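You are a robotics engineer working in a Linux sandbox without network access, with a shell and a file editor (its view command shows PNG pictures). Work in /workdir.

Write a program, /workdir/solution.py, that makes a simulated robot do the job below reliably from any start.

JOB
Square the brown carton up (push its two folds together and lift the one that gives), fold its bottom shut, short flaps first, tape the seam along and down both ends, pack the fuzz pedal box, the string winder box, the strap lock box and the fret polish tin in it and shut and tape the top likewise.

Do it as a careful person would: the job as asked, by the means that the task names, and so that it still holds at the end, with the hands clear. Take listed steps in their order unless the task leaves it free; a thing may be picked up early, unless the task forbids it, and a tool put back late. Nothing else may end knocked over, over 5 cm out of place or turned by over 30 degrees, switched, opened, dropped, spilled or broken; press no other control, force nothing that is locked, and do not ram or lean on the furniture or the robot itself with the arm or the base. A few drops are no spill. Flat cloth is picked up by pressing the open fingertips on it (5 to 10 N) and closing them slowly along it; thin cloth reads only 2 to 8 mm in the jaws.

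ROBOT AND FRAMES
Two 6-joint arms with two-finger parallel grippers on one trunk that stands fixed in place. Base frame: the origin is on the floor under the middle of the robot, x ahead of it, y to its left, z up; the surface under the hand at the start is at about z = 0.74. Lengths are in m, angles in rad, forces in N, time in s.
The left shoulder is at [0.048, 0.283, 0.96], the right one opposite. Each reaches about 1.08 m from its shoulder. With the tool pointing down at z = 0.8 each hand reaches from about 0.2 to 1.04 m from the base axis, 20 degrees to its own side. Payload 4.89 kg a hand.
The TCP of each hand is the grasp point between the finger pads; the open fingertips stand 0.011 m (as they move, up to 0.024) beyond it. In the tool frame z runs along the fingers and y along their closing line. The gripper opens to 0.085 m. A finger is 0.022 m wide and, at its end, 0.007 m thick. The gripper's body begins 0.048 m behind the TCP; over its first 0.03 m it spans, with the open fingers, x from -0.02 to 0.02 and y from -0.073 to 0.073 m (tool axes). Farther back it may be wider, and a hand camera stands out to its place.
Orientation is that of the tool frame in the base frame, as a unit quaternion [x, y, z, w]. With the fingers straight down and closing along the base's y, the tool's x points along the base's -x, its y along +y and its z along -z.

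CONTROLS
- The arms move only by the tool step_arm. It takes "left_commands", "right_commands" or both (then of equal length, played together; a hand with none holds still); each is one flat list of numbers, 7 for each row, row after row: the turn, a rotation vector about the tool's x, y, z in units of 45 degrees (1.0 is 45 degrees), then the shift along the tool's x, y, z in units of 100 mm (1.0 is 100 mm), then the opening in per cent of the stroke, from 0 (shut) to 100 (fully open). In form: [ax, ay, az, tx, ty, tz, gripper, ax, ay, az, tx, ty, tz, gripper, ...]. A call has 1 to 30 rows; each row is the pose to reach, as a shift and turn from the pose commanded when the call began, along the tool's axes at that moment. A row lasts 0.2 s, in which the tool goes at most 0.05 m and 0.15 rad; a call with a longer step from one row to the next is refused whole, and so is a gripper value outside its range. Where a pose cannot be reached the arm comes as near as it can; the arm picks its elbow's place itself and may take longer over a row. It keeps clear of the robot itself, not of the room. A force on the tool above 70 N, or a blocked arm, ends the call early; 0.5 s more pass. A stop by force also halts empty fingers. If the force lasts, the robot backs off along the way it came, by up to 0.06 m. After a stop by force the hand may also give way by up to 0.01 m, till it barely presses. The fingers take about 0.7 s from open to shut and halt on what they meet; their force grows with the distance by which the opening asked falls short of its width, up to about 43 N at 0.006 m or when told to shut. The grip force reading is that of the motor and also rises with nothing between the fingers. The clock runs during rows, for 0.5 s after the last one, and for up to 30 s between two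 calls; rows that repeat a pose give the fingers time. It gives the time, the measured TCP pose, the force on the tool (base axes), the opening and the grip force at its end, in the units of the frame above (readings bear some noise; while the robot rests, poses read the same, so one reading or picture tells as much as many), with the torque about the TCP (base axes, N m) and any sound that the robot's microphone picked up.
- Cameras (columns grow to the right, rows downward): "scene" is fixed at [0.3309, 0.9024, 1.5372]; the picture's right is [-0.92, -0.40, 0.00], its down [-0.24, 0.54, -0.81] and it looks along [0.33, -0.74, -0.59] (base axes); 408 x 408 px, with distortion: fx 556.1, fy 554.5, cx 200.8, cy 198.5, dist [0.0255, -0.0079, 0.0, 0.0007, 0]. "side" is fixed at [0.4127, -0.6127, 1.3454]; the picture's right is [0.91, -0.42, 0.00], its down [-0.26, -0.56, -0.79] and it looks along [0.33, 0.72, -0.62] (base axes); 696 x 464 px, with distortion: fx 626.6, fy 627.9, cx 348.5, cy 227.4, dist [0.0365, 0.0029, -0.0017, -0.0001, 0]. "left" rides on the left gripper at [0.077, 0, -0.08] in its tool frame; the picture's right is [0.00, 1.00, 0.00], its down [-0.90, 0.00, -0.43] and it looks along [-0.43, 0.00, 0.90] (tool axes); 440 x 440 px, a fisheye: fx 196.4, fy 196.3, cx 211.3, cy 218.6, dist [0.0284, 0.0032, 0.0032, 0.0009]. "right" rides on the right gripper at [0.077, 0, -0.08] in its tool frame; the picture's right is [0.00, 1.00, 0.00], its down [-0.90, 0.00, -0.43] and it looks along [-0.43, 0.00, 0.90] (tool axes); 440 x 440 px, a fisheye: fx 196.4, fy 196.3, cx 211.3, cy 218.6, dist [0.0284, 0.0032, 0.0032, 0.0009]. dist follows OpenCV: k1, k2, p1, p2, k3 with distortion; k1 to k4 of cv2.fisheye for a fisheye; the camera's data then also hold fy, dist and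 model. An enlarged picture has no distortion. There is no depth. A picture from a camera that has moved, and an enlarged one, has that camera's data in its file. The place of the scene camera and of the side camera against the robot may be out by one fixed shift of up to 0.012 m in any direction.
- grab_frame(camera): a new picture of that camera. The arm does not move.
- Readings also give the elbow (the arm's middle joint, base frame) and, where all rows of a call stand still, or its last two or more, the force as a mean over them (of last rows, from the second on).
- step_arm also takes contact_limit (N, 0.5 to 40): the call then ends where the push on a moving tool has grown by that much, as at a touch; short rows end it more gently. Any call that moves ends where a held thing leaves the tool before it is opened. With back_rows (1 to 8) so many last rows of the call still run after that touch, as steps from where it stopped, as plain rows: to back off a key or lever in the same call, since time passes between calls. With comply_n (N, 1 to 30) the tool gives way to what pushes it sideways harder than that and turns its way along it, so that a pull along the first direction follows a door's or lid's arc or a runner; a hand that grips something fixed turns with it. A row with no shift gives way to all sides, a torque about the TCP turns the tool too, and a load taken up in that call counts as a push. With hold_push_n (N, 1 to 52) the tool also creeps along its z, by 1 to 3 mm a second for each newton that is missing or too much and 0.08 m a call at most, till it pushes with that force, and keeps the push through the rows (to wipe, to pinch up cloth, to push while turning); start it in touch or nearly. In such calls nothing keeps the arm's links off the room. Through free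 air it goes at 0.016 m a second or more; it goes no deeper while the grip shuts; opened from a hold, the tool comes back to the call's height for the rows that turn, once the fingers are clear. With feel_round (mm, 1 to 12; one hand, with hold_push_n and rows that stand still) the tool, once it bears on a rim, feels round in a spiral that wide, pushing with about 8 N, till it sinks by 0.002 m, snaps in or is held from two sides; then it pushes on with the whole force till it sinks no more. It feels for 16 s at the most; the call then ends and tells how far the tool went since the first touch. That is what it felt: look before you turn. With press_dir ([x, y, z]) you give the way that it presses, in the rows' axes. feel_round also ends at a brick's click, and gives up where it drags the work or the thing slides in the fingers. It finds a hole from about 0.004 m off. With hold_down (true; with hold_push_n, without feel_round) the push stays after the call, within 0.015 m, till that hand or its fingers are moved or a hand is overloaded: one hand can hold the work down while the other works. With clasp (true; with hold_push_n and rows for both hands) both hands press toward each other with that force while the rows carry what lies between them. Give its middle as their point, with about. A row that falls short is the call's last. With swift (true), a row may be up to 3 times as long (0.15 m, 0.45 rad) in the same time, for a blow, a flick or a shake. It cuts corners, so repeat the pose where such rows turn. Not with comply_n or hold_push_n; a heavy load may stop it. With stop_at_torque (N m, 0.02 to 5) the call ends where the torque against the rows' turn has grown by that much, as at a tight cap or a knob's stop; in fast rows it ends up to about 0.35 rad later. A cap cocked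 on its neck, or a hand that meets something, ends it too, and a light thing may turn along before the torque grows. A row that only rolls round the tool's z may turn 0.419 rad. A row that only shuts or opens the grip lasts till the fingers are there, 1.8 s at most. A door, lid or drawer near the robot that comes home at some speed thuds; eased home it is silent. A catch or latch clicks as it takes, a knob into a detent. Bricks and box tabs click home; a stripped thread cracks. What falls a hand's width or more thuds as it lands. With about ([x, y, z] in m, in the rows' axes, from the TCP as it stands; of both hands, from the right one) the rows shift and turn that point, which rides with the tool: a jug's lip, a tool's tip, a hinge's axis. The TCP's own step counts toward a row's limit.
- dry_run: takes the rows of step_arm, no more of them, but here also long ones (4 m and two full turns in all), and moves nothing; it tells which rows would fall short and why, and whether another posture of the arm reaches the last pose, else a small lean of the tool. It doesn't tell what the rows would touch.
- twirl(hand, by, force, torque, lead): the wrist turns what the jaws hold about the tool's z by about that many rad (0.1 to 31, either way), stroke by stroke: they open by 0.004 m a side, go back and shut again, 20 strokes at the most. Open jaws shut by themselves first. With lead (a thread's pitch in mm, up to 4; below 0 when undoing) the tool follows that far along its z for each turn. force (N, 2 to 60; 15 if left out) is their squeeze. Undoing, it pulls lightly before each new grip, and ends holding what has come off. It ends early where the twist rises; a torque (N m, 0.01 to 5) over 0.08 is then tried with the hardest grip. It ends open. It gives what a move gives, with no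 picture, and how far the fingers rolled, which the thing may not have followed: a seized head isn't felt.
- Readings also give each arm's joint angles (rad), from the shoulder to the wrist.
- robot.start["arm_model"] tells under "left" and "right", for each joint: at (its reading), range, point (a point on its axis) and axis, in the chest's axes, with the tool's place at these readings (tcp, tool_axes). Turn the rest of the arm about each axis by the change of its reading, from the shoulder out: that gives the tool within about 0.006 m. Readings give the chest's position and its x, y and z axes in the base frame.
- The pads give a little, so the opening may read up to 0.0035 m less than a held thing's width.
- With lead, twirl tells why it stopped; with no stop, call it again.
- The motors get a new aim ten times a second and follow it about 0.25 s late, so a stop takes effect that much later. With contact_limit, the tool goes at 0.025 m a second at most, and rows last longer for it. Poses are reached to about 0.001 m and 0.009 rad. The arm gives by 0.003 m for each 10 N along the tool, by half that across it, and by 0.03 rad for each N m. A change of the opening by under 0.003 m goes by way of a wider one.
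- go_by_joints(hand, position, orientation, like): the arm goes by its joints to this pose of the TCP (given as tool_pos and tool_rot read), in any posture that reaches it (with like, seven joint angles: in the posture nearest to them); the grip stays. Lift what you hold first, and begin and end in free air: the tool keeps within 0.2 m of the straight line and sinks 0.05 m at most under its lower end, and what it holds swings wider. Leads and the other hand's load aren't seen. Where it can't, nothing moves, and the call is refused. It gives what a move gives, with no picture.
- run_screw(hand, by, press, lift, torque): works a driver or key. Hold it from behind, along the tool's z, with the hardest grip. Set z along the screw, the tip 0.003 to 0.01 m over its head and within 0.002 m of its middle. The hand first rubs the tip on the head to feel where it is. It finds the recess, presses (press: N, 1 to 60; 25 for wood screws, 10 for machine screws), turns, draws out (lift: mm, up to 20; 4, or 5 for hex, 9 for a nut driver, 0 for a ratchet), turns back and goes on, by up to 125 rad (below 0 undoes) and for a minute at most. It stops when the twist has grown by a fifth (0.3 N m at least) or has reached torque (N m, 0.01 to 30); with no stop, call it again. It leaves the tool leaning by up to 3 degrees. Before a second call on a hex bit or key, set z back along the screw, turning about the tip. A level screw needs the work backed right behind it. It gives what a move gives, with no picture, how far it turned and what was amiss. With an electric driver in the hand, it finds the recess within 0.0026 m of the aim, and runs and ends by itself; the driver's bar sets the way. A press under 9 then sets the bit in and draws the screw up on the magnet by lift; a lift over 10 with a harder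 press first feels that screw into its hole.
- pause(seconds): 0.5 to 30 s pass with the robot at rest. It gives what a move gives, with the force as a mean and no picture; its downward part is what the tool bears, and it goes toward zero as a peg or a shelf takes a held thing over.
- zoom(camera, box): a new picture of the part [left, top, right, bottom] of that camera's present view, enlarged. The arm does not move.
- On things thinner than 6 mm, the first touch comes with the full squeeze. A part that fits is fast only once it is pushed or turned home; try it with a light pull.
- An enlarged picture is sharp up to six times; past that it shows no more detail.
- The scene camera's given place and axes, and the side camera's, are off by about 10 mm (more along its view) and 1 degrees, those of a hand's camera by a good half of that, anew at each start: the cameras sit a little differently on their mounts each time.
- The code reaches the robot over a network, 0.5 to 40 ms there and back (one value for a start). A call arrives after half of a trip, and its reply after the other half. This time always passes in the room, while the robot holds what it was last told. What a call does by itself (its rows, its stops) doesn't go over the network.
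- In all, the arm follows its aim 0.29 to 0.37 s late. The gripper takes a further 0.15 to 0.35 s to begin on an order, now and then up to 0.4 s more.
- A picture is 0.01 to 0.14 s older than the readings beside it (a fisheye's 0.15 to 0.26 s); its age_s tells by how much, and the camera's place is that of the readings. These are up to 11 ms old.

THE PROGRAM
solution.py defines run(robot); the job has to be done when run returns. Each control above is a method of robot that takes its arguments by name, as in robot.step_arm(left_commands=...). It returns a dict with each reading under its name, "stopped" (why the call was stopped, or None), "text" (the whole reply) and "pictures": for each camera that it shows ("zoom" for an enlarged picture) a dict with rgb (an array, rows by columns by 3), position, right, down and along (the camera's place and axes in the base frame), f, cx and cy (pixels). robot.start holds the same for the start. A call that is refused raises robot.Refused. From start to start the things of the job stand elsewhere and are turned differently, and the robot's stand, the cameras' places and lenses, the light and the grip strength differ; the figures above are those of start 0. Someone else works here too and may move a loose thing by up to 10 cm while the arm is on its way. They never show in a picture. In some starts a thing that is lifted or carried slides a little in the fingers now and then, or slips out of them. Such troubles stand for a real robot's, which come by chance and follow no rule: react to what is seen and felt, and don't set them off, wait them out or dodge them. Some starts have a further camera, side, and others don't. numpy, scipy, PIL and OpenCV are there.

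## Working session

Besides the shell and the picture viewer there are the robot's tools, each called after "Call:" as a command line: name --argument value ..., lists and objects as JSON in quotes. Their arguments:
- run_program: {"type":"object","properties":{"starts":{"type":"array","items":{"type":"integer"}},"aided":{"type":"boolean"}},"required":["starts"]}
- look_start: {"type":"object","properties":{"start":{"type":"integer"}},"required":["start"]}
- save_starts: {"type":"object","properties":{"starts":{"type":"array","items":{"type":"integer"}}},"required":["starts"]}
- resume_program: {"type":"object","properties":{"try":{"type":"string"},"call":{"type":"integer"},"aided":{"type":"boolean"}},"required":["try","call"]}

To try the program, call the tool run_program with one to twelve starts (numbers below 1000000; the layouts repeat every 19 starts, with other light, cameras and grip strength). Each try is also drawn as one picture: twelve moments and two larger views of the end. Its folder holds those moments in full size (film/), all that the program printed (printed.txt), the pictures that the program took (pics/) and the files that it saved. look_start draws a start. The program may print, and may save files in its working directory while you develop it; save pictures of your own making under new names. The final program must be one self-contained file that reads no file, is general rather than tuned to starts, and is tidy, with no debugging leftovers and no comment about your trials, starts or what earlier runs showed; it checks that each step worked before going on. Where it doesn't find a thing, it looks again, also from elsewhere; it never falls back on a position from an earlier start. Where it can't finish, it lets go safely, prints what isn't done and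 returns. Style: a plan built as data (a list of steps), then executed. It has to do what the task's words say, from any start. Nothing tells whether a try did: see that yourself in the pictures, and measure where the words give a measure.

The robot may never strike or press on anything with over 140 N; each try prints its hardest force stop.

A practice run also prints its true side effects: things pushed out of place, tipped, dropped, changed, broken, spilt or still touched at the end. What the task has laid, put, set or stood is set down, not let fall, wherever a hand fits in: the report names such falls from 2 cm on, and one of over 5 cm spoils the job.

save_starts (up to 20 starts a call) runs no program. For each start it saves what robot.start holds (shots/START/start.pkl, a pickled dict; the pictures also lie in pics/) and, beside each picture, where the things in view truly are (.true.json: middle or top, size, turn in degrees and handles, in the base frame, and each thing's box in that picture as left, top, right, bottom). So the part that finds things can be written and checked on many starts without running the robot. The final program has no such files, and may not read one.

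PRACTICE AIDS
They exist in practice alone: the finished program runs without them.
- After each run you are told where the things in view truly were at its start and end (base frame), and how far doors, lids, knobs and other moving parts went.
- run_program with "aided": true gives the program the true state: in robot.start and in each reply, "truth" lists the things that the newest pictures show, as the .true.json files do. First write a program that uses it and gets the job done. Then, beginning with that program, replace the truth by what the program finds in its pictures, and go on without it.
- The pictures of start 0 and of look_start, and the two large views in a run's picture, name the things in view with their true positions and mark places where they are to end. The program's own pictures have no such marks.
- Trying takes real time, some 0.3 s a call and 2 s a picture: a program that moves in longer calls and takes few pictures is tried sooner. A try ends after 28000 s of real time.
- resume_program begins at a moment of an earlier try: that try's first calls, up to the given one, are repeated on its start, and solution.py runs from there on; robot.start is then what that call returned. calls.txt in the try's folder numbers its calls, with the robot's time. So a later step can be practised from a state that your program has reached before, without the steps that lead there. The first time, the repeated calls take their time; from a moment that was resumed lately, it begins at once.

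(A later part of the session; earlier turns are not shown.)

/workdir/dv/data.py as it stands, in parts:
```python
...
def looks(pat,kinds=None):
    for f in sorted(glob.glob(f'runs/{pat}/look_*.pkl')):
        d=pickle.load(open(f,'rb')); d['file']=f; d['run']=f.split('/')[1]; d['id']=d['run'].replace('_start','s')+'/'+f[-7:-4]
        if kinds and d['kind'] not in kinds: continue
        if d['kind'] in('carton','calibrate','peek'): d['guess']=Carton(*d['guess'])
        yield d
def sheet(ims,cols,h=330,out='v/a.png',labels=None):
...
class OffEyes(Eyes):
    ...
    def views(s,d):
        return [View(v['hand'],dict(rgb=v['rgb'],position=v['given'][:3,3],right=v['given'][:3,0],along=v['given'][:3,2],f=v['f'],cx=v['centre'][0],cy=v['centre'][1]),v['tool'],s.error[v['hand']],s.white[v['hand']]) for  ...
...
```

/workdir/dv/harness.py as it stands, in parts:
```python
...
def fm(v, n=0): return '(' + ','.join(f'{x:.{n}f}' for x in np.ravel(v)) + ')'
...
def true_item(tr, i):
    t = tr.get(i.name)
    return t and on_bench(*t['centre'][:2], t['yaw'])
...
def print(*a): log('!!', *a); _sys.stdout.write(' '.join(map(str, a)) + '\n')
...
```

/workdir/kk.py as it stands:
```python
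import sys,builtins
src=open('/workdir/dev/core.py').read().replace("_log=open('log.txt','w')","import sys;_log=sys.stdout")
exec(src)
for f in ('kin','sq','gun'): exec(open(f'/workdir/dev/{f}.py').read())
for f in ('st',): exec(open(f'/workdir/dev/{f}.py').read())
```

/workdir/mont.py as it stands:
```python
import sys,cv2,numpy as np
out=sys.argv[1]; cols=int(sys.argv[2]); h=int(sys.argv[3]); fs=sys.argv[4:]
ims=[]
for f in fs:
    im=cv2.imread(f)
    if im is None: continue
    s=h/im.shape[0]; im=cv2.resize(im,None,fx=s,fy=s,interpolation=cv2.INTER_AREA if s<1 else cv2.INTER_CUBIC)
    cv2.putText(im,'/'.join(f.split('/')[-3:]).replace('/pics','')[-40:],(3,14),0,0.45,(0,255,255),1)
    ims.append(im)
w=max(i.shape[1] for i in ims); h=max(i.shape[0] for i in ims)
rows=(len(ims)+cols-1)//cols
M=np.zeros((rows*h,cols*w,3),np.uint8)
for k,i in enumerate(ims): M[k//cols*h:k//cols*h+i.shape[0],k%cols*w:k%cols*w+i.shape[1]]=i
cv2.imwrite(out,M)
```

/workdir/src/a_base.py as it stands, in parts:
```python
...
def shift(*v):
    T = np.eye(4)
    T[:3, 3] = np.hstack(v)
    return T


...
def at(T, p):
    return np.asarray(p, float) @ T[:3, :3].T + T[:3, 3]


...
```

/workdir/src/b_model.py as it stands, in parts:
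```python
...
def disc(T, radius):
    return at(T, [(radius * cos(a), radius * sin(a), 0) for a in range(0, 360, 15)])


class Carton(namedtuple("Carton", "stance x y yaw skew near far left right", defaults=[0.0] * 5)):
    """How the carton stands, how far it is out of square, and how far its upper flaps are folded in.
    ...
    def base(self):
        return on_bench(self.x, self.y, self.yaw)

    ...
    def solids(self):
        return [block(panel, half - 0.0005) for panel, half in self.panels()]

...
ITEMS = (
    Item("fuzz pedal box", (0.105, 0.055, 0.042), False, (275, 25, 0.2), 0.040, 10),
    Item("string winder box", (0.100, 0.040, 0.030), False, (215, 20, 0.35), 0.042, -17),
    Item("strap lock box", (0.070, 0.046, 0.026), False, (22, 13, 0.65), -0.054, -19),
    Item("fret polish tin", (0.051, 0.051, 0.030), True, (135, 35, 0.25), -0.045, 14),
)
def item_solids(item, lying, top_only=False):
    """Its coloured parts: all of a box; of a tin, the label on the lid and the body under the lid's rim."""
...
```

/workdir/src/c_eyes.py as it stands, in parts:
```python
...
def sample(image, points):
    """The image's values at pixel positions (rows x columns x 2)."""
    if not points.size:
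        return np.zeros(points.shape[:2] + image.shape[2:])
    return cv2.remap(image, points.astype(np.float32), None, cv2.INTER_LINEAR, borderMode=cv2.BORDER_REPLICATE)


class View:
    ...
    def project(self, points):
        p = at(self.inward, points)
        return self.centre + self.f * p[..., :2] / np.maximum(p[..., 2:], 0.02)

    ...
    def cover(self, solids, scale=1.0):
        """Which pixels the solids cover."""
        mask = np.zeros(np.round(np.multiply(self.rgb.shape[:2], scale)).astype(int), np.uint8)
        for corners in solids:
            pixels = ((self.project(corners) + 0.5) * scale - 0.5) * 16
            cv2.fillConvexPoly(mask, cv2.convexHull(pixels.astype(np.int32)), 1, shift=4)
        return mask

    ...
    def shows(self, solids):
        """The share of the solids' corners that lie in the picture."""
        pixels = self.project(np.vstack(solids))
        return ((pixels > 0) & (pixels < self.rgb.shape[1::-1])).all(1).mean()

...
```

View /workdir/v/a.png

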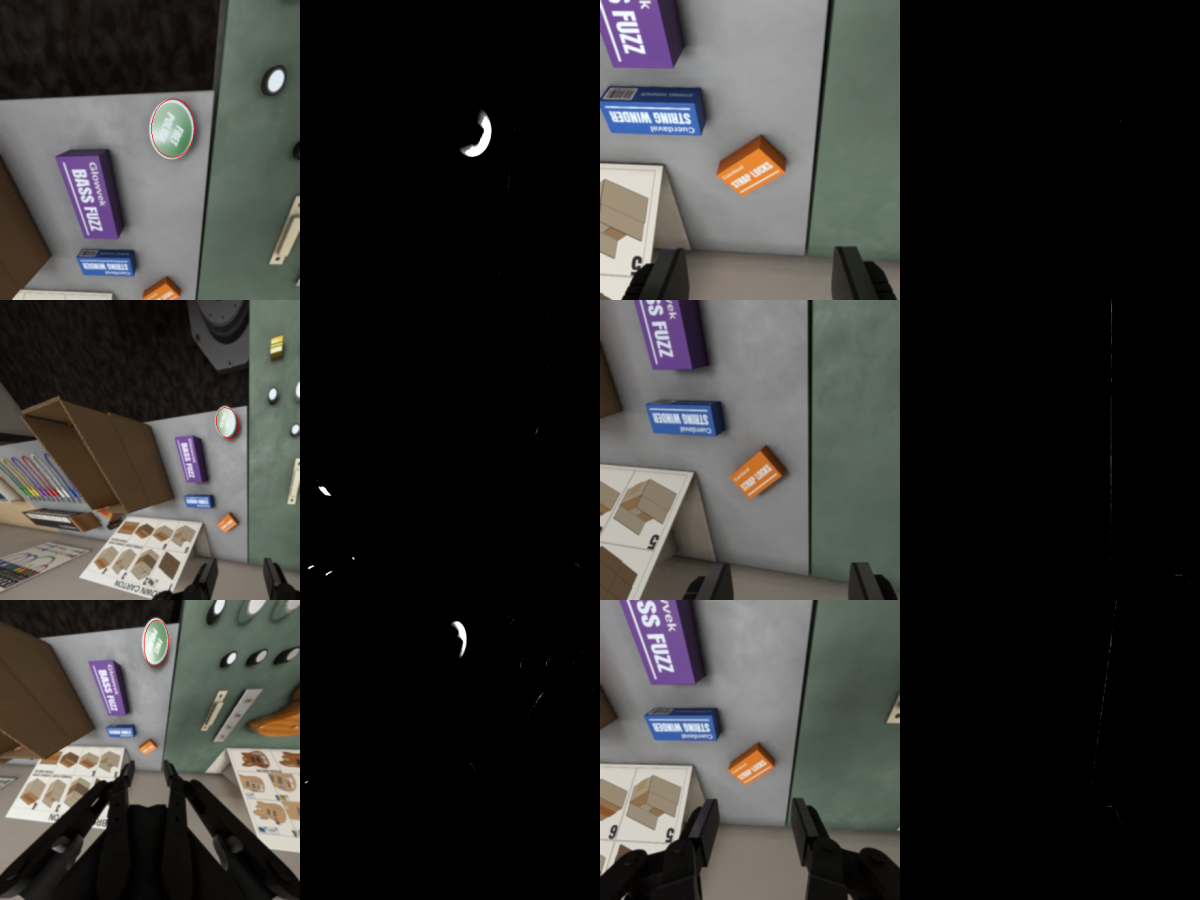

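```bash
cd /workdir && cat > dv/x12.py <<'E'
exec(open('/workdir/dv/data.py').read())
i=ITEMS[3]; rows=[]; ims=[]; labels=[]
for d in list(looks('05[012]_*',['bench','item'])):
    if d['kind']=='bench' and d['carton'][0]!='bottom': continue
    T=true_item(d['truth'],i)
    if T is None: continue
    e=OffEyes(d); c=Carton(*d['carton'])
    if np.hypot(T[0,3]-c.x,T[1,3]-c.y)<.1: continue
    for v in e.views(d):
        S=item_solids(i,T,True)
        if v.shows(S)<1 or (v.cover(S)*v.cover(c.solids())).any(): continue
        hsv=cv2.cvtColor(v.rgb,cv2.COLOR_RGB2HSV)
        ring=v.project(disc(T@shift(0,0,.03),.0195))[None]
        h,s,val=sample(hsv,ring)[0].T
        if np.median(val)<40: continue
        G=[(x,y,.74) for x in np.arange(.62,.9,.005) for y in np.arange(-.1,.3,.005)]
        px=v.project(G); ok=((px>0)&(px<v.rgb.shape[0])).all(1); hb,sb,vb=sample(hsv,px[ok][None])[0].T
        grey=(sb<.1)&(vb>70); tab=(abs(hb-135)<35)&(sb>.12)
        rows.append((np.median(s),d['id'],np.percentile(h,[10,90]),np.percentile(s,[10,50]),np.percentile(val,[10,50,90]),e.lit['left'],np.median(vb[grey]) if grey.any() else 0, np.percentile(sb[grey],95) if grey.any() else 0,(np.percentile(sb[tab],[50,90]),np.percentile(vb[tab],[50,95])) if tab.sum()>50 else None))
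rows.sort(key=lambda r:r[0]); print(len(rows))
for r in rows[:22]+rows[30::15]: print(r[1],'h',fm(r[2]),'s',fm(r[3],2),'v',fm(r[4]),'lit %.0f bench %.0f s%.2f'%r[5:8], r[8] and 'table s'+fm(r[8][0],2)+' v'+fm(r[8][1]))
E
python3 dv/x12.py; python3 mont.py v/a.png 2 450 runs/052_start26/film/11_723s.png runs/052_start30/film/08_115s.png
```

```text
144
052s22/178 h (118,154) s (0.05,0.08) v (178,222,239) lit 132 bench 141 s0.07 table s(0.13,0.14) v(114,128)
050s14/187 h (22,352) s (0.07,0.11) v (32,45,158) lit 158 bench 141 s0.05 table s(0.15,0.30) v(109,147)
051s10/189 h (101,348) s (0.08,0.13) v (18,48,117) lit 107 bench 118 s0.08 table s(0.15,0.17) v(96,101)
052s24/212 h (132,158) s (0.05,0.13) v (167,212,254) lit 144 bench 156 s0.03 table s(0.15,0.22) v(93,198)
050s10/278 h (101,123) s (0.05,0.17) v (110,127,163) lit 106 bench 117 s0.03 table s(0.14,0.15) v(78,92)
050s6/220 h (126,216) s (0.09,0.17) v (144,176,263) lit 145 bench 150 s0.04 table s(0.13,0.19) v(102,176)
052s22/181 h (116,134) s (0.05,0.17) v (158,177,247) lit 132 bench 145 s0.05 table s(0.13,0.14) v(99,120)
050s10/302 h (104,126) s (0.05,0.18) v (106,119,190) lit 106 bench 128 s0.04 table s(0.14,0.15) v(79,99)
051s17/279 h (92,122) s (0.05,0.18) v (129,153,215) lit 129 bench 156 s0.04 table s(0.13,0.15) v(98,123)
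051s8/263 h (106,126) s (0.05,0.18) v (152,169,249) lit 146 bench 168 s0.02 table s(0.13,0.14) v(110,160)
052s22/175 h (129,137) s (0.12,0.19) v (133,171,204) lit 132 bench 137 s0.04 table s(0.13,0.15) v(106,155)
052s31/333 h (117,125) s (0.17,0.19) v (139,153,164) lit 156 bench 153 s0.04 table s(0.14,0.15) v(122,130)
052s31/232 h (24,71) s (0.12,0.21) v (40,48,66) lit 156 bench 132 s0.06 table s(0.14,0.15) v(98,122)
051s1/275 h (100,127) s (0.05,0.21) v (95,138,228) lit 135 bench 152 s0.05 table s(0.14,0.18) v(110,131)
051s13/266 h (92,127) s (0.06,0.22) v (72,129,203) lit 131 bench 140 s0.06 table s(0.14,0.16) v(82,108)
051s8/187 h (118,127) s (0.11,0.23) v (150,161,172) lit 146 bench 162 s0.07 table s(0.14,0.15) v(133,143)
052s28/262 h (107,125) s (0.05,0.23) v (92,127,220) lit 120 bench 144 s0.05 table s(0.13,0.16) v(86,113)
050s6/261 h (109,124) s (0.05,0.24) v (98,133,206) lit 145 bench 153 s0.05 table s(0.14,0.15) v(100,116)
052s23/263 h (115,132) s (0.07,0.24) v (55,106,145) lit 113 bench 115 s0.03 table s(0.14,0.27) v(72,100)
052s31/348 h (123,137) s (0.07,0.25) v (97,134,216) lit 156 bench 151 s0.02 table s(0.13,0.14) v(88,110)
052s21/279 h (125,145) s (0.05,0.26) v (94,120,186) lit 113 bench 125 s0.02 table s(0.13,0.15) v(78,91)
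052s37/324 h (112,129) s (0.04,0.26) v (100,139,229) lit 147 bench 164 s0.03 table s(0.24,0.35) v(143,189)
052s31/329 h (127,129) s (0.32,0.37) v (139,142,147) lit 156 bench 176 s0.01 table s(0.14,0.15) v(133,138)
051s17/215 h (116,132) s (0.34,0.49) v (57,66,84) lit 129 bench 118 s0.05 table s(0.14,0.38) v(88,103)
051s2/298 h (130,132) s (0.51,0.53) v (119,131,136) lit 147 bench 171 s0.02 None
051s13/263 h (129,132) s (0.49,0.54) v (123,133,140) lit 131 bench 164 s0.01 table s(0.13,0.32) v(119,143)
052s23/260 h (133,134) s (0.49,0.54) v (99,104,110) lit 113 bench 125 s0.08 table s(0.14,0.43) v(87,107)
051s13/174 h (128,131) s (0.47,0.55) v (99,104,106) lit 131 bench 148 s0.03 table s(0.13,0.25) v(97,112)
051s16/230 h (130,132) s (0.53,0.56) v (117,118,120) lit 126 bench 140 s0.04 table s(0.13,0.36) v(98,120)
052s23/175 h (133,135) s (0.53,0.58) v (99,101,103) lit 113 bench 122 s0.08 table s(0.14,0.38) v(93,103)
```

View /workdir/v/a.png

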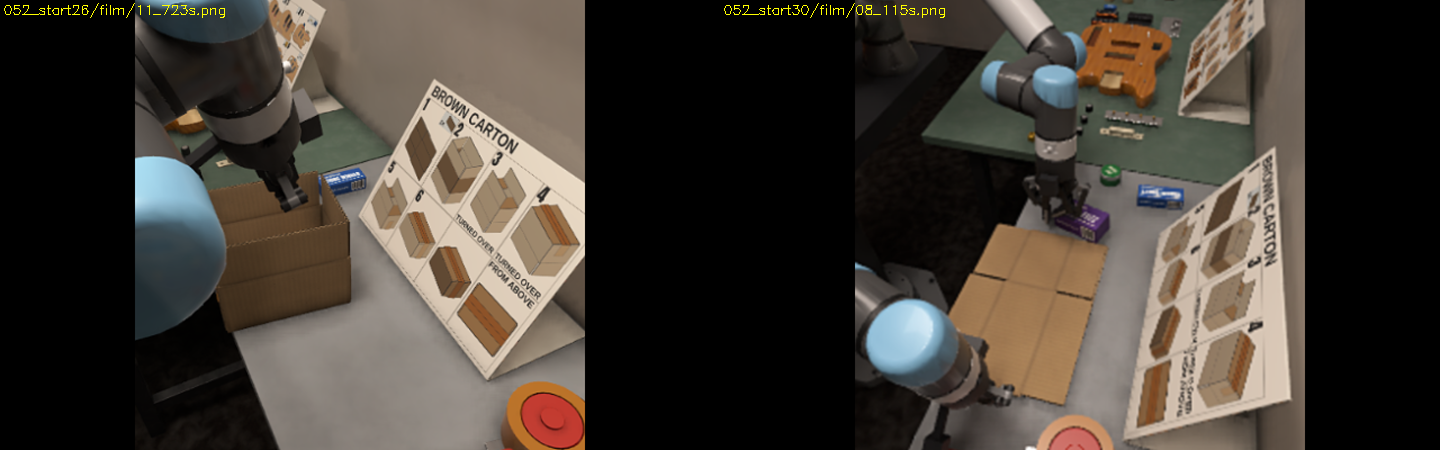

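```bash
cd /workdir && cat dv/moved.py; python3 dv/moved.py '05[012]_*' | cut -c1-200 | tail -30; sed -n '/== 20/,/== 21/p' runs/052_start31/log.txt | grep -v "spot\|inspec\|let_go" | cut -c1-170
```

```text
exec(open('/workdir/dv/data.py').read())
last={}; N=[i.name for i in ITEMS]+['red tape gun']
for d in looks(sys.argv[1]):
    for n,t in d['truth'].items():
        if n not in N or t.get('foot_top_z',[0])[0]>.744: continue
        k=(d['run'],n); c=np.array(t['centre'])
        if k in last and np.linalg.norm(c-last[k][0])>.008: print(d['id'],d['kind'],n,last[k][1],fm(last[k][0]*1e3),'->',fm(c*1e3),'tilt',t.get('tilt'))
        last[k]=(c,d['id'][-3:])
050s1/064 carton fuzz pedal box 051 (797,112,761) -> (786,122,761) tilt 0
050s1/073 carton fuzz pedal box 064 (786,122,761) -> (786,130,761) tilt 0
051s12/322 carton fret polish tin 312 (947,5,755) -> (957,-17,755) tilt 0
051s12/341 carton fret polish tin 331 (957,-17,755) -> (973,-29,755) tilt 0
051s12/356 carton fret polish tin 349 (973,-29,755) -> (1012,-46,755) tilt 0
051s17/338 gun red tape gun 108 (910,-606,769) -> (918,-607,769) tilt 0
051s17/358 gun red tape gun 338 (918,-607,769) -> (928,-725,767) tilt 176
051s2/275 carton fret polish tin 267 (957,39,755) -> (964,29,755) tilt 0
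051s2/292 carton fret polish tin 284 (964,29,755) -> (972,7,755) tilt 0
051s2/311 carton fret polish tin 301 (972,7,755) -> (992,-4,755) tilt 0
052s24/242 carton strap lock box 233 (703,228,753) -> (682,175,753) tilt 0
052s30/038 carton fuzz pedal box 031 (700,40,761) -> (755,-8,761) tilt 0
052s30/045 carton fuzz pedal box 038 (755,-8,761) -> (740,-8,765) tilt 8
052s30/052 carton fuzz pedal box 045 (740,-8,765) -> (719,-5,761) tilt 0
052s31/285 carton strap lock box 277 (674,29,753) -> (687,-49,753) tilt 0
052s31/421 carton red tape gun 407 (830,-587,769) -> (765,-584,769) tilt 0
052s37/261 item string winder box 259 (887,131,755) -> (843,167,755) tilt 0
== 20 pack the strap lock box (1686 s)
[273] find:438 l(669,54,942) F(-0.1,0.1,-0.0) g46 r(614,-537,1065) F(-0.1,0.2,0.0) g26
   SEEN item strap  (674,29) y48 err(0.4,-0.2) -1.2 z0.753 t0
[275] pack:453 l(683,37,829) F(-0.2,-0.3,0.0) g64
[276] pack:453 l(683,37,829) F(-0.1,-0.0,0.1) g64
   SEEN item strap  (675,31) y49 err(0.8,1.5) -0.1 z0.753 t0
[278] pack:460 l(682,36,771) F(0.2,1.3,0.4) g64
[279] pack:461 l(682,36,771) F(0.1,-0.1,0.0) g0
[280] pack:461 l(682,36,771) F(-0.1,0.0,0.0) g76
!! pack the strap lock box: the left hand did not get hold
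   SEEN 0.81 bottom 670,-225 y-0.0 s-0.1 f(-0,0,2,2)  err(+0.2,+0.5) y+0.1 s-0.4 true f(0,0,0,0) rms0.4 tilt90 
[286] is_pac:488 l(681,-187,1014) F(-0.2,0.2,0.1) g76 r(614,-537,1065) F(-0.0,-0.2,0.0) g26
   SEEN inside strap  NONE z0.753 t0
[288] is_pac:488 l(693,-106,997) F(-0.2,0.2,-0.2) g76 r(614,-536,1065) F(0.2,0.0,0.0) g26
   SEEN inside strap  NONE z0.753 t0
[290] is_pac:488 l(702,-140,1015) F(0.1,-0.0,0.0) g76 r(613,-536,1064) F(-0.0,-0.1,0.1) g26
   SEEN inside strap  NONE z0.753 t0
[292] find:438 l(669,54,942) F(-0.6,-0.0,0.0) g76 r(614,-536,1064) F(-0.2,-0.1,-0.3) g26
   SEEN item strap  (687,-49) y51 err(-0.4,-0.0) -1.8 z0.753 t0
[294] pack:453 l(694,-41,830) F(-0.5,-0.5,0.2) g64
[295] pack:453 l(694,-41,830) F(-0.1,-0.0,-0.1) g64
   SEEN item strap  (688,-48) y53 err(0.5,1.0) +0.1 z0.753 t0
[297] pack:460 l(694,-40,770) F(-0.3,0.0,0.3) g64
[298] pack:461 l(694,-40,770) F(0.1,0.1,0.2) g46
[299] pack:463 l(693,-40,819) F(0.2,-0.5,-0.8) g46
[300] pack:464 l(626,-226,956) F(-0.1,0.1,-0.7) g46
[301] pack:466 l(627,-254,829) F(-0.1,-0.1,-0.4) g46
[302] pack:468 l(627,-254,793) F(-0.4,-0.3,-0.1) g46
[303] pack:469 l(627,-254,783) F(0.5,-0.3,0.0) g46
    >> touch
[304] pack:470 l(627,-254,782) F(-0.0,0.2,-0.2) g52
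[305] withdr:478 l(627,-255,813) F(-0.3,-0.0,-0.0) g52
[306] withdr:480 l(626,-226,957) F(-0.6,-0.7,0.1) g52
   SEEN 0.80 bottom 670,-228 y1.6 s-0.0 f(-0,0,0,2)  err(+0.6,+0.3) y+0.2 s+0.2 true f(0,0,-1,0) rms0.4 tilt90 
[310] is_pac:488 l(681,-191,1013) F(-0.2,0.0,0.2) g52 r(614,-540,1065) F(0.1,0.1,-0.0) g26
   SEEN inside strap  (617,-262) y5 err(0.2,0.2) +0.0 z0.76 t0
== 21 make room beside the strap lock box (1815 s)
```

```bash
cd /workdir && sed -n '/== 28/,$p' runs/052_start31/log.txt | grep -v "spot\|inspec\|roller" | cut -c1-170 | head -70; echo; sed -n '/== 28/,$p' runs/052_start37/log.txt | grep -v "spot\|inspec" | cut -c1-150 | head -64
```

```text
== 28 tape the top (2267 s)
[412] tape:369 l(693,-244,940) F(-0.2,0.1,0.0) g58
[413] tape:370 l(693,-246,871) F(0.6,0.8,8.9) g59
[414] tape:371 l(693,-245,865) F(0.5,0.0,20.4) g60
[415] tape:373 r(762,-599,947) F(-0.8,0.5,0.1) g0
    >> stopped in row 6 (right hand): the held thing left the tool; the commanded pose is now the measured one
!! tape the top: what the right hand held slipped out
[416] let_go:88 l(673,-238,882) F(-2.2,0.0,4.0) g57 r(737,-599,970) F(-1.0,0.2,0.3) g0
    >> stopped in row 4 (left hand): the held thing left the tool; the commanded pose is now the measured one
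[417] let_go:88 l(672,-237,897) F(-0.1,0.4,0.2) g58 r(734,-598,975) F(-0.8,-0.8,0.5) g0
[418] let_go:88 l(672,-237,897) F(-0.2,-0.1,0.5) g58 r(734,-598,975) F(0.2,-0.2,0.2) g0
[419] let_go:90 l(725,-106,1063) F(-0.2,0.0,-0.2) g58 r(723,-430,1064) F(-0.2,0.2,0.0) g0
   SEEN 0.72 bottom 738,-264 y-22.3 s-0.1 f(88,88,53,90)  err(+0.8,-0.8) y-0.0 s+0.0 true f(87,87,52,51) rms0.3 tilt90 
      taped ..........................
[422] is_tap:414 l(559,-190,1024) F(-0.1,0.1,0.2) g58 r(683,-574,1065) F(-0.3,-0.1,-0.2) g0
      taped .......######.............
[424] let_go:88 l(536,-185,1055) F(0.2,0.4,0.6) g58 r(673,-591,1099) F(-0.3,-0.3,-0.3) g0
[425] let_go:90 l(710,-103,1064) F(0.1,-0.1,0.1) g58 r(713,-425,1065) F(0.1,0.1,0.1) g0
[426] take_g:316 l(683,47,1064) F(-0.1,0.2,0.0) g58 r(796,-615,991) F(0.0,-0.3,0.0) g0
   SEEN gun (667,-571) y-17 err(-4.1,0.6) +0.7
[428] take_g:324 r(647,-565,820) F(0.5,-0.1,0.0) g68
[429] take_g:325 r(697,-580,771) F(0.0,-0.4,-0.2) g68
[430] take_g:326 r(697,-580,771) F(-0.1,0.1,0.1) g22
[431] take_g:327 r(697,-580,831) F(-0.1,-0.1,-4.2) g22
      gun torque (-0.11,0.39,0.01)
[432] tape:369 l(681,-241,941) F(-0.1,0.1,-0.3) g58
[433] tape:370 l(681,-242,872) F(1.5,-0.9,8.0) g58
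[434] tape:371 l(681,-242,865) F(0.4,0.5,20.1) g60
[435] tape:373 r(849,-311,1102) F(0.1,0.6,-4.4) g22
[436] tape:373 r(845,-310,1002) F(0.2,0.1,-4.2) g22
[437] tape:375 r(827,-303,1002) F(0.7,0.3,-4.6) g22
    >> touch
      settle (-2.8,-0.0,-0.0)
[438] roll:349 r(824,-302,1001) F(5.2,-2.2,-3.6) g22
    >> heard: rip, snap, rip
[439] roll:349 r(818,-299,1038) F(4.2,-1.7,-4.7) g22
    >> heard: snap, rip, rip
[440] tape:382 r(791,-288,1064) F(1.8,-0.6,3.5) g22
    >> heard: rip
[441] roll:349 r(790,-288,1064) F(0.9,-0.2,4.1) g22
[442] roll:349 r(797,-291,1066) F(1.4,-0.8,4.8) g22
    >> heard: rip
[443] roll:349 r(768,-279,1064) F(0.8,-0.5,2.9) g22
    >> heard: rip, rip
      settle (0.0,0.0,2.7)
[444] tape:390 l(675,-241,867) F(0.5,0.6,0.3) g57
    >> stopped in row 4 (left hand): the held thing left the tool; the commanded pose is now the measured one
[445] tape:390 l(671,-242,901) F(0.1,-0.7,-0.2) g57
[446] tape:390 l(671,-242,901) F(0.2,0.2,0.1) g57
[447] tape:391 l(762,-202,882) F(0.4,0.1,-0.1) g0
[448] tape:392 l(761,-202,869) F(0.6,-0.7,0.0) g0
[449] tape:393 l(761,-201,868) F(-4.1,1.7,20.6) g0
[450] roll:349 r(684,-246,1067) F(1.0,-0.6,5.9) g22
    >> heard: rip, rip, rip, rip
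[451] roll:349 r(591,-208,1056) F(0.3,-0.3,4.9) g22
    >> heard: rip, rip
[452] tape:396 r(486,-165,979) F(-0.6,0.2,-3.7) g22
[453] roll:349 r(492,-168,982) F(-4.8,2.2,-4.0) g22
    >> heard: rip
[454] roll:349 r(492,-168,935) F(-5.4,2.6,-3.5) g22
    >> heard: rip, rip, snap, rip
[455] tape:403 r(511,-176,953) F(-2.7,1.5,-4.2) g22
[456] tape:406 r(516,-177,1100) F(-0.4,0.1,-4.2) g22
    >> heard: snap
[457] tape:407 l(761,-181,904) F(-0.1,-0.0,0.1) g0 r(516,-327,1100) F(-0.2,-0.2,-4.3) g22
   SEEN 0.76 bottom 738,-265 y-22.4 s-0.1 f(90,90,90,90)  err(+0.9,-1.0) y+0.0 s-0.2 true f(90,90,90,90) rms0.5 tilt90 
      taped #########################.
[460] is_tap:414 l(559,-193,1024) F(-0.2,0.1,-0.0) g0 r(682,-577,1064) F(0.2,-0.1,-3.9) g22
[461] is_tap:414 l(559,-193,1024) F(0.2,-0.1,0.0) g0 r(682,-577,1064) F(0.1,0.2,-3.9) g22
      taped ##########################

== 28 tape the top (2089 s)
[388] tape:369 l(709,-128,942) F(0.0,0.3,0.0) g58
[389] tape:370 l(709,-129,871) F(1.3,-0.9,8.6) g59
[390] tape:371 l(710,-129,865) F(0.2,0.7,20.6) g60
[391] tape:373 r(885,-169,1103) F(-0.2,0.1,-5.4) g22
[392] tape:373 r(882,-167,1002) F(0.2,0.1,-4.2) g22
[393] tape:375 r(865,-165,1002) F(1.6,0.1,-4.3) g22
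    >> touch
      settle (-0.5,-0.0,-0.0)
[394] roll:349 r(862,-164,1002) F(5.6,-1.3,-2.9) g22
      roller (115.8,-1.0,-49.5)
[395] roll:349 r(856,-163,1037) F(3.7,-1.2,-4.6) g22
    >> heard: rip, rip
      roller (115.5,-2.1,-13.2)
[396] tape:382 r(828,-158,1063) F(1.6,-0.2,3.0) g22
    >> heard: rip
[397] roll:349 r(828,-157,1063) F(1.8,-0.2,4.1) g22
      roller (96.4,-1.5,13.4)
[398] roll:349 r(834,-158,1066) F(1.1,-0.6,3.9) g22
    >> heard: rip
      roller (52.7,-0.8,14.1)
[399] roll:349 r(804,-152,1064) F(0.8,-0.1,3.4) g22
    >> heard: rip, rip
      roller (2.8,-1.0,14.1)
      settle (0.0,0.0,2.1)
[400] tape:390 l(703,-128,869) F(0.7,-0.3,-0.4) g57
    >> stopped in row 4 (left hand): the held thing left the tool; the commanded pose is now the measured one
[401] tape:390 l(699,-128,900) F(-0.7,0.2,-0.3) g58
[402] tape:390 l(699,-128,900) F(0.0,-0.0,0.1) g58
[403] tape:391 l(780,-75,881) F(-0.0,-0.1,-0.1) g0
[404] tape:392 l(781,-75,869) F(-0.3,-1.3,1.7) g0
[405] tape:393 l(781,-74,868) F(-3.9,0.1,21.3) g0
[406] roll:349 r(715,-134,1066) F(0.8,1.1,5.5) g22
    >> heard: rip, rip, rip
      roller (-49.5,-1.7,12.1)
[407] roll:349 r(617,-112,1056) F(0.9,-0.5,4.4) g22
    >> heard: rip, rip, rip
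      roller (-91.1,-1.5,11.5)
[408] tape:396 r(505,-88,981) F(0.5,-0.1,-3.6) g22
[409] roll:349 r(510,-89,984) F(-4.9,1.2,-3.6) g22
    >> heard: rip
      roller (-116.6,-0.8,-10.1)
[410] roll:349 r(511,-89,937) F(-5.6,1.5,-3.5) g22
    >> heard: rip, rip, snap, rip
      roller (-116.3,-0.7,-56.8)
[411] tape:403 r(532,-94,956) F(-3.5,1.3,-4.2) g22
[412] tape:406 r(538,-94,1103) F(0.2,-0.3,-4.4) g22
    >> heard: snap
[413] tape:407 l(780,-55,906) F(0.2,-0.1,0.1) g0 r(536,-245,1101) F(-0.2,-0.5,-4.1) g22
   SEEN 0.81 bottom 770,-141 y-12.0 s2.2 f(90,90,90,90)  err(+0.4,+0.1) y+0.2 s+0.2 true f(90,90,90,90) rms0.3 tilt90 
      taped ##########################
== 29 put the tape gun back after the top (2370 s)
[416] put_gu:335 r(786,-464,802) F(0.4,0.1,-4.5) g22
[417] put_gu:336 r(788,-463,775) F(0.1,0.2,-2.5) g22
    >> touch
[418] put_gu:337 r(788,-463,775) F(0.1,0.1,-0.5) g60
[419] put_gu:338 r(740,-480,824) F(-0.4,0.1,-0.2) g60
[420] run:607 r(580,-172,941) F(0.2,-0.1,0.1) g60
[422] run:607 r(744,-303,1065) F(0.1,-0.1,0.2) g60
!! The carton is packed, shut and taped.
[423] let_go:88 l(734,38,1099) F(0.4,-0.2,0.4) g0 r(734,-321,1100) F(0.0,1.2,-1.2) g60
[424] let_go:90 l(744,20,1064) F(0.0,-0.1,0.1) g0 r(744,-304,1064) F(0.1,-0.0,0.1) g60
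== end (2425 s)
```

```bash
cd /workdir && cat geo.py | head -60; cat dv/mock.py | head -90; for s in 21 23 24 28 34; do grep -A1 "tape:\|roll:" runs/052_start$s/log.txt | grep -B1 snap | grep -o "tape:[0-9]*\|roll:349\|snap" | tr '\n' ' '; echo; done
```

```text
from kk import *
def boxpts(lo,hi,st=0.006):
    ax=[np.linspace(a,b,max(2,int(np.ceil((b-a)/st))+1)) for a,b in zip(lo,hi)]
    P=np.stack(np.meshgrid(*ax,indexing='ij'),-1).reshape(-1,3)
    return P[((np.abs(P-lo)<1e-9)|(np.abs(P-hi)<1e-9)).any(1)]
def segpts(a,b,hx,r,st=0.006):
    out=[]
    for s in np.linspace(0,1,max(2,int(np.hypot(a[0]-b[0],a[1]-b[1])/st)+1)):
        y,z=a[0]*(1-s)+b[0]*s,a[1]*(1-s)+b[1]*s
        for x in np.linspace(-hx,hx,5):
            for t in np.arange(6)*np.pi/3: out.append([x,y+r*np.cos(t),z+r*np.sin(t)])
    return np.array(out)
def cyl(a,b,r,st=0.012):
    a=np.array(a,float);b=np.array(b,float);u=unit(b-a);v=unit(np.cross(u,[.3,.5,.81]));w=np.cross(u,v)
    t=np.linspace(0,2*np.pi,max(8,int(2*np.pi*r/st)),endpoint=False)
    ring=np.outer(np.cos(t),v)+np.outer(np.sin(t),w)
    return np.vstack([a+(b-a)*s+ring*r for s in np.linspace(0,1,int(np.linalg.norm(b-a)/st)+2)]+[e+ring*r*k for e in(a,b) for k in(.3,.65)])
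from functools import lru_cache
SPH=np.random.default_rng(0).normal(size=(150,3)); SPH/=np.linalg.norm(SPH,axis=1,keepdims=True)
@lru_cache(None)
def hand(g):
    h=g*0.000425; t=tip(g); parts={}
    pad=np.vstack([boxpts(np.array([-.011,h,t-.0375]),np.array([.011,h+.007,t]),.004),boxpts(np.array([-.011,h+.007,t-.0375]),np.array([.011,h+.0115,t-.007]),.005)])
    k=(h+.021+.003*g/100,t-.05); o=(np.interp(g,[0,50,100],[.057,.063,.064]),np.interp(g,[0,50,100],[-.070,-.081,-.094]))
    f2=segpts((h+.008,t-.042),k,.0135,.006); f3=segpts(k,o,.0135,.006); f5=segpts(o,(.035,-.085),.0135,.006)
    f4=segpts((h+.008,t-.055),(.013,-.083),.018,.006)
    m=lambda P:np.vstack([P,P*[1,-1,1]])
    parts['pad']=m(pad); parts['link']=m(np.vstack([f2,f3,f4,f5,segpts((.015,-.056),(.034,-.085),.018,.008)]))
    parts['body']=cyl([0,0,-.101],[0,0,-.19],.037,.009)
    parts['plug']=boxpts(np.array([-.053,-.017,-.117]),np.array([-.031,.017,-.082]),.008)
    c=boxpts(np.array([-.0125,-.0125,-.0125]),np.array([.0125,.0125,.0125]),.008)@rot(Y,-25.4).T+[.079,0,-.097]
    parts['cam']=np.vstack([c,cyl([.036,0,-.119],[.07,0,-.103],.004,.006)])
    return parts
def body(h,T,g,arm=True):
    parts={k:at(T,v) for k,v in hand(int(round(g))).items()}
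    if arm:
        q,_,p=ik(h,T); zt=T[:3,2]; n=unit(p['w1']-p['w2']); e=unit(p['w3']-p['w2'])
        parts['w3']=cyl(p['w3']-zt*.058,p['w3']+zt*.06,.04,.02)
        parts['w2']=cyl(p['w2']-e*.058,p['w2']+e*.06,.04,.02)
        parts['w1']=cyl(p['w1']+n*.058,p['w2'],.04,.02)
        parts['fore']=cyl(p['elbow'],p['w1'],.045,.03)
        parts['knob']=p['w1']+.07*SPH
    return parts
def box(T,lo,hi):
    lo=np.array(lo,float);hi=np.array(hi,float); return (T@shift((lo+hi)/2),np.abs(hi-lo)/2)
def sdf(B,P):
    d=np.abs(at(inv(B[0]),P))-B[1]
    return np.linalg.norm(np.maximum(d,0),axis=1)+np.minimum(d.max(1),0)
def tube(C,th,bot=(0,0,0,0),top=(0,0,0,0)):
    """lying frame: x along the tube, front wall on z=0; flaps front,right,back,left"""
    u=np.array([0,-np.cos(rad(th)),np.sin(rad(th))])*.137
    A=np.array([0,.0985,.0015]);B=np.array([0,-.0985,.0015]); out={}
    for n,a,b,fb,ft in zip(('front','right','back','left'),(A,B,B+u,A+u),(B,B+u,A+u,A),bot,top):
        y=unit(a-b); F=C@pose((a+b)/2,np.column_stack([X,y,np.cross(X,y)])); L=np.linalg.norm(a-b)/2
        out[n]=box(F,[-.0505,-L,-.0015],[.0505,L,.0015])
        out[n+'B']=box(F@about([-.0505,0,0],Y,fb),[-.1205,-L+.003,-.0015],[-.0505,L-.003,.0015])
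        out[n+'T']=box(F@about([.0505,0,0],Y,-ft),[.1205,-L+.003,-.0015],[.0505,L-.003,.0015])
    return out
def room(dx=0,dy=0):
    R=shift(dx,dy,0)
"""Runs the job on a robot that only follows its rows; reports reach and clearances.  mock.py LAYOUTS [deep(D/C) [steps]]"""
import sys, json, pickle
sys.path.insert(0,'/workdir')
import geo
for f in ('a_base','b_model','c_eyes','d_job'): exec(compile(open(f'/workdir/src/{f}.py').read(),f,'exec'))
DEBUG = False
np.set_printoptions(precision=3,suppress=True)
LAY=json.load(open('/workdir/layouts.json'))
class Fake:
    class Refused(Exception): pass
    def __init__(s,n):
        s.start=pickle.load(open(f'/workdir/shots/{n}/start.pkl','rb')); s.o=dict(s.start); s.rows=[]; s.calls=0; s.time=0; s.pics=0
        s.T={}; s.g=dict(left=100,right=100); s.width={}
        for h in HANDS:
            T=shift(s.o[h+'_tool_pos']); T[:3,:3]=Rotation.from_quat(s.o[h+'_tool_rot']).as_matrix(); s.T[h]=T
    def step_arm(s,**kw):
        s.calls+=1; T0=dict(s.T); R={h:np.reshape(kw[h+'_commands'],(-1,7)) for h in HANDS if h+'_commands' in kw}
        n=len(next(iter(R.values()))); s.time+=.2*n+.5; stop=None
        if 'contact_limit' in kw and s.job.mock_touch: n=max(1,int(n*.6)); stop='touch'
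        for i in range(n):
            for h,r in R.items():
                D=shift(r[i,3:6]/10); D[:3,:3]=cv2.Rodrigues(r[i,:3]*np.pi/4)[0]; T=T0[h]@D
                d,a=apart(s.T[h],T); assert d<=.0501 and a<=.1501,(d,a); s.T[h]=T; s.g[h]=r[i,6]; assert 0<=r[i,6]<=100
                if r[i,6]>0: s.width.pop(h,None)
            s.rows.append((dict(s.T),{h:max(s.g[h],s.width.get(h,0)/STROKE) for h in HANDS},s.job.carton,GUN_GRASP if s.job.holds_gun() else None,{i:T for i,T in s.job.items.items() if i not in s.job.packed},list(R),line()))
        o=dict(s.o,stopped=stop,text='heard: snap' if s.job.holds_gun() and 'hold_push_n' not in kw else 'heard: rip')
        for h in HANDS:
            o[h+'_tool_pos']=s.T[h][:3,3]; o[h+'_tool_rot']=Rotation.from_matrix(s.T[h][:3,:3]).as_quat(); o[h+'_ft_force']=[0,10*SIDE[h],0]; o[h+'_finger_gap']=max(s.g[h]*.00085,s.width.get(h,0))
        s.o=o; return o
def line():
    f=sys._getframe(); out=[]
    while f:
        if f.f_code.co_filename=='d_job' and f.f_code.co_name not in('go','look_at','bring_over'): out.append(f.f_lineno)
        f=f.f_back
    return out[0]
class MockEyes(Eyes):
    def picture(s,hand,points,margin):
        r=s.arms.robot; r.pics+=1
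        class R:
            def zoom(_,camera,box):
                C=s.arms.pose(hand)@s.mount[hand]; f,c=s.lens[hand]; m=(np.array(box[:2])+box[2:])/2-c; a=np.linalg.norm(m)/f
                C=C@turn([-m[1],m[0],1e-9],np.degrees(a)); F=220*2**.5/np.tan(2**.5*(box[2]-box[0])/2/f)
                return dict(pictures=dict(zoom=dict(rgb=np.zeros((440,440,3)),position=C[:3,3],right=C[:3,0],along=C[:3,2],f=F,cx=219.5,cy=219.5)))
        s.arms.robot=R(); v=Eyes0.picture(s,hand,points,margin); s.arms.robot=r; return v
    def balance(s,*a): pass
    def bench_edge(s,*a): return .6+s.lay['off'][0]
    def seen(s,what,solids,views):
        k=max(v.shows(solids) for v in views)
        if k<1: print('   only partly in view',what,k)
    def flat_carton(s,V,*a): c=Carton('side',*s.lay['C'],88); s.seen('flat',c.solids(),V); return c
    def gun(s,V,*a):
        dx,dy=s.lay['off']; G=on_bench(*s.lay.get('G',[.717+dx,-.398+dy,8]))@shift(0,0,GUN_HALF); s.seen('gun',gun_solids(G),V); return G
    def item(s,i,V,near,within,*a,packed=False):
        T=on_bench(*s.lay[i.name]) if not packed else s.job.carton.base()@shift(i.x,np.sign(i.tilt)*.04,0); s.seen(i.name,item_solids(i,T),V); return T
    def carton(s,g,V):
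        for v in V: s.seen('carton',g.solids(),[v])
        return 1,g
    def calibrate(s,g,V):
        for v in V: s.seen('cal',g.solids(),[v])
        return g
    def fold(s,*a): return 60
    def taped(s,*a): return np.arange(26)>0
class MockArms(Arms):
    def touch(s,*a,**k):
        s.robot.job.mock_touch=True; r=Arms.touch(s,*a,**k); s.robot.job.mock_touch=False; return r
    def take(s,h,w): s.robot.width[h]=w; Arms.take(s,h,w)
Eyes0=Eyes; Eyes=MockEyes
def one(n,deep,only):
    r=Fake(n); job=Job(r); job.arms.__class__=MockArms; job.eyes.lay=LAY[n]; r.job=job.eyes.job=job; job.mock_touch=False
    if 'patch' in globals(): patch(job)
    room=geo.room(*LAY[n]['off']); out=[]; prev={}
    for k,(what,step,check,*args) in enumerate(PLAN+[('end',Job.let_go,lambda j:1)]):
        r.rows=[]; job.earlier=None; step(job,*args); job.earlier=None
        if not check(job,*args): print('check fails',what)
        bad={}
        if only and k not in only: prev={}; continue
        def note(key,v,txt=''):
            if key not in bad or v<bad[key][0]: bad[key]=(v,txt)
        for i,(T,g,c,held,items,moving,ln) in enumerate(r.rows):
            for h in moving:
                q,reach=joints(h,T[h]); m=np.minimum(q-JOINT_RANGE[:,0],JOINT_RANGE[:,1]-q)
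                if reach<.004: note((ln,h[0],'reach'),reach)
                if m.min()<.04: note((ln,h[0],f'j{m.argmin()+1}'),m.min()/10)
                if h in prev and np.abs(q-prev[h]).max()>.6: note((ln,h[0],'JUMP'),0)
                prev[h]=q
            if deep and (i%3==0 or i==len(r.rows)-1) and c is not None:
                B={h:geo.body(h,T[h],g[h]) for h in HANDS}
                if held is not None: B['right'].update(geo.gunbody(T['right']@inv(held)))
                obs=dict(room); obs.update({i.name[:6]:(P@shift(0,0,i.size[2]/2),np.array(i.size)/2) for i,P in items.items() if i not in args})
                if held is None: obs.update(roll=(job.gun@shift(.134,.0245,0),np.array([.055,.055,.029])),handle=(job.gun,np.array([.07,.011,.016])))
tape:403 snap roll:349 snap tape:406 snap 
tape:403 snap roll:349 snap tape:406 snap 
tape:403 snap roll:349 snap roll:349 snap tape:406 snap 
tape:403 snap roll:349 snap roll:349 snap tape:406 snap 
tape:403 snap roll:349 snap roll:349 snap tape:406 snap 
```

```bash
cd /workdir && for s in 21 23 24 28 34 31 37; do echo "-- $s"; awk '/^\[/{c=$2} /heard/{sub(/.*heard: /,""); gsub(/rip/,"r"); gsub(/, /,""); printf "%s=%s ",substr(c,6),$0} /^== (12|29)/{print ""}' runs/052_start$s/log.txt | sed 's/349=//g'; done; cat > dv/x13.py <<'E'
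exec(open('/workdir/dv/data.py').read())
ims=[];L=[]
for d in looks('052_start*',['peek']):
    if d['run'][-2:] not in('21','23','28','37'): continue
    ims.append(d['views'][-1]['rgb']); L.append(d['id'])
sheet(ims,4,330,labels=L)
E
python3 dv/x13.py
```

```text
-- 21
rr 382=r r rr rrr rrr r rr 403=snap 
r rr 382=r r rr rrr rr r rrsnapr 406=snap 
-- 23
rr 382=r r rr rrr rrr r rr 403=snap 
r rr 382=r r rr rrr rr r rrsnapr 406=snap 
-- 24
rr 382=r r rr rrr rrr r rr 403=snap 
464=thud r snaprrr 382=r r rr rrr rr r rrsnapr 406=snap 
-- 28
rr 382=r r rr rrr rrr r rr 403=snap 
r snaprrr 382=r r rr rrr rr r rrsnapr 406=snap 
-- 34
rr 382=r r rr rrr rrr r rr 403=snap 
r snaprrr 382=r r rr rrr rr r rrsnapr 406=snap 
-- 31
r r rrr rrr r rr 403=snap 375=r rr 382=r r rr rrr rrr r rr 403=snap 
rsnapr snaprr 382=r r rr rrrr rr r rrsnapr 406=snap 
-- 37
r rr 382=r r rr rrrr rr r rr 403=snap 
rr 382=r r rr rrr rrr r rrsnapr 406=snap 
```

View /workdir/v/a.png

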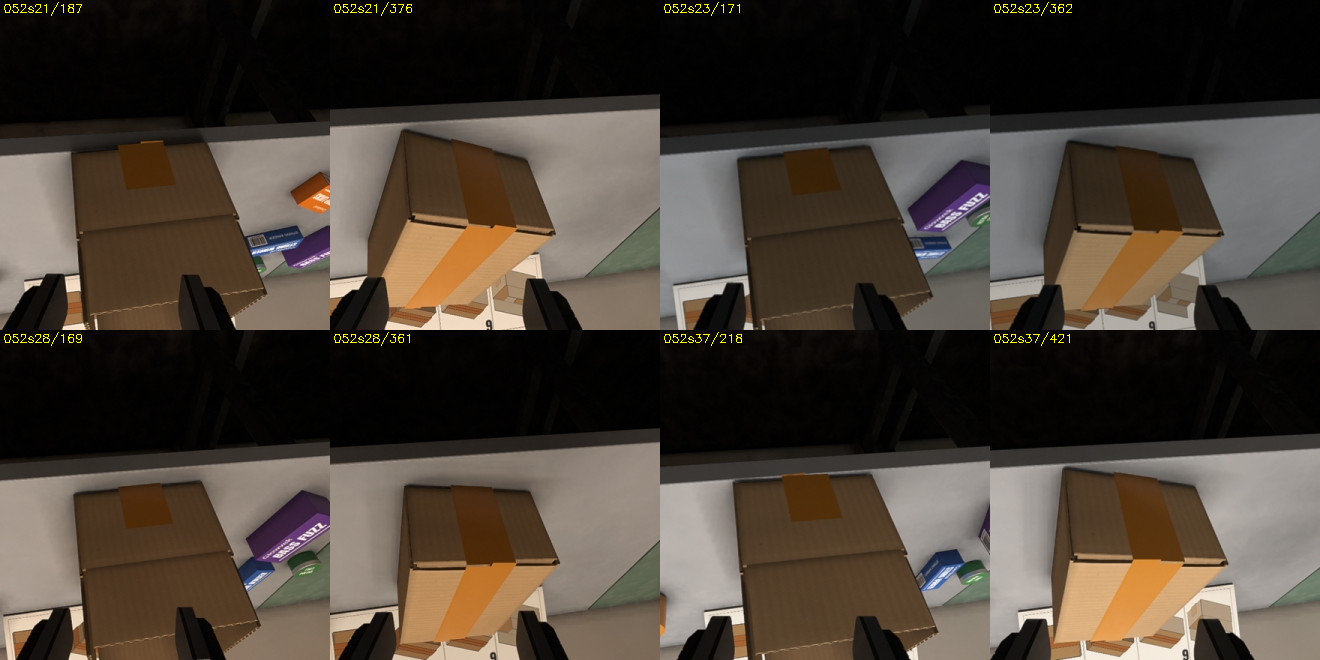

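```bash
cd /workdir && cat > dv/x14.py <<'E'
exec(open('/workdir/dv/data.py').read())
ims=[];L=[]
def rect(v,F,hx,hy,k=2500):
    P=np.stack(np.meshgrid(np.arange(-hx,hx,1/k),np.arange(hy,-hy,-1/k)),-1); P=np.dstack([P,np.zeros(P.shape[:2])])
    return np.clip(sample(v.rgb,v.project(at(F,P))),0,255).astype(np.uint8)
for d in looks('052_start*',['carton']):
    c=Carton(*d['seen'])
    if c.stance!='end' or d['run'][-2:] not in('21','23','28'): continue
    e=OffEyes(d); v=e.views(d)[0]
    im=rect(v,c.base()@shift(0,0,.207),.07,.07); im[0:12,::25]=255; ims.append(im); L.append(d['id'])
for d in looks('052_start22',['bench']):
    if d['carton'][0]=='bottom': last=d
import glob
im=cv2.imread('runs/052_start26/film/11_723s.png')[...,::-1]; h,w=im.shape[:2]; print(h,w)
ims.append(cv2.resize(im[int(.15*h):int(.88*h),int(.48*w):],None,fx=3,fy=3,interpolation=cv2.INTER_CUBIC)); L.append('leaflet')
sheet(ims,4,380,labels=L)
E
python3 dv/x14.py; ls v | head -50; grep -c "tape:403" runs/052_start2[1348]/log.txt
```

```text
400 640
a.png
b.png
peek15_145.png
peek15_172.png
peek7_143.png
peek7_170.png
peek7_323.png
runs/052_start21/log.txt:3
runs/052_start23/log.txt:3
runs/052_start24/log.txt:3
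runs/052_start28/log.txt:3
```

View /workdir/v/a.png

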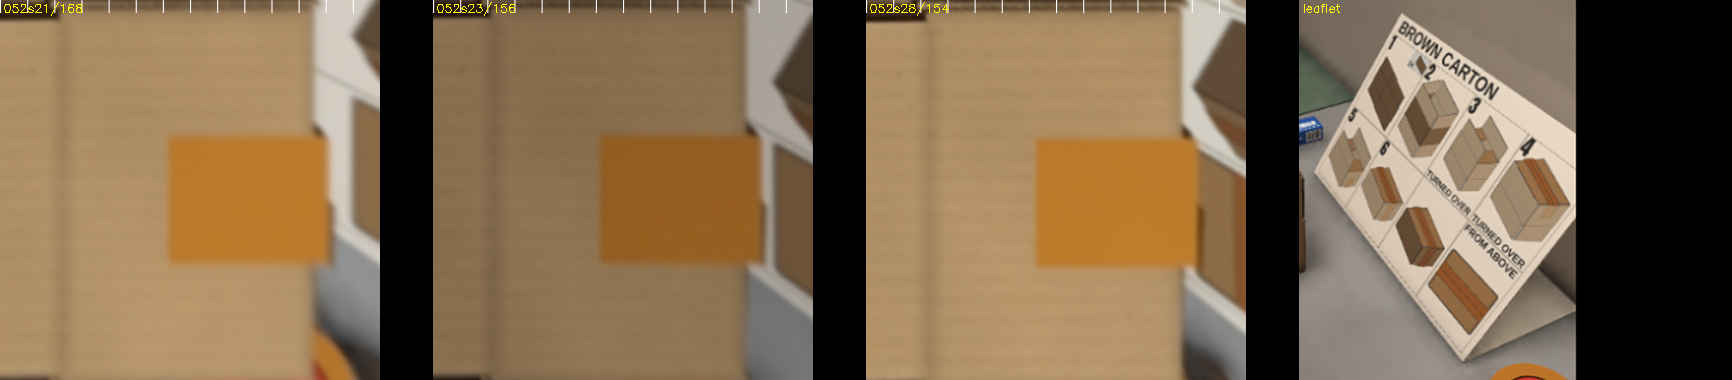

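```bash
cd /workdir && ls start0/pics pics show 2>/dev/null | head -30; ls runs | head -8; ls runs/00[2-4]*/pics | head -30
```

```text
show

pics:

start0/pics:
000_left.json
000_left.png
000_right.json
000_right.png
000_scene.json
000_scene.png
000_side.json
000_side.png
002_start0
003_start0
004_start0
005_start0
006_start0
007_start0
008_start0
008_start5
runs/002_start0/pics:
000_left.json
000_left.png
000_right.json
000_right.png
000_scene.json
000_scene.png
000_side.json
000_side.png
002_right.json
002_right.png
003_zoom.json
003_zoom.png
005_right.json
005_right.png
006_zoom.json
006_zoom.png
007_zoom.json
007_zoom.png
008_zoom.json
008_zoom.png
009_zoom.json
009_zoom.png
010_zoom.json
010_zoom.png
013_right.json
013_right.png
014_zoom.json
014_zoom.png
015_zoom.json
```

```bash
cd /workdir && python3 mont.py v/a.png 4 400 runs/002_start0/pics/00[6-9]_zoom.png runs/002_start0/pics/01[045]_zoom.png runs/002_start0/pics/003_zoom.png
```

```text
(no output)
```

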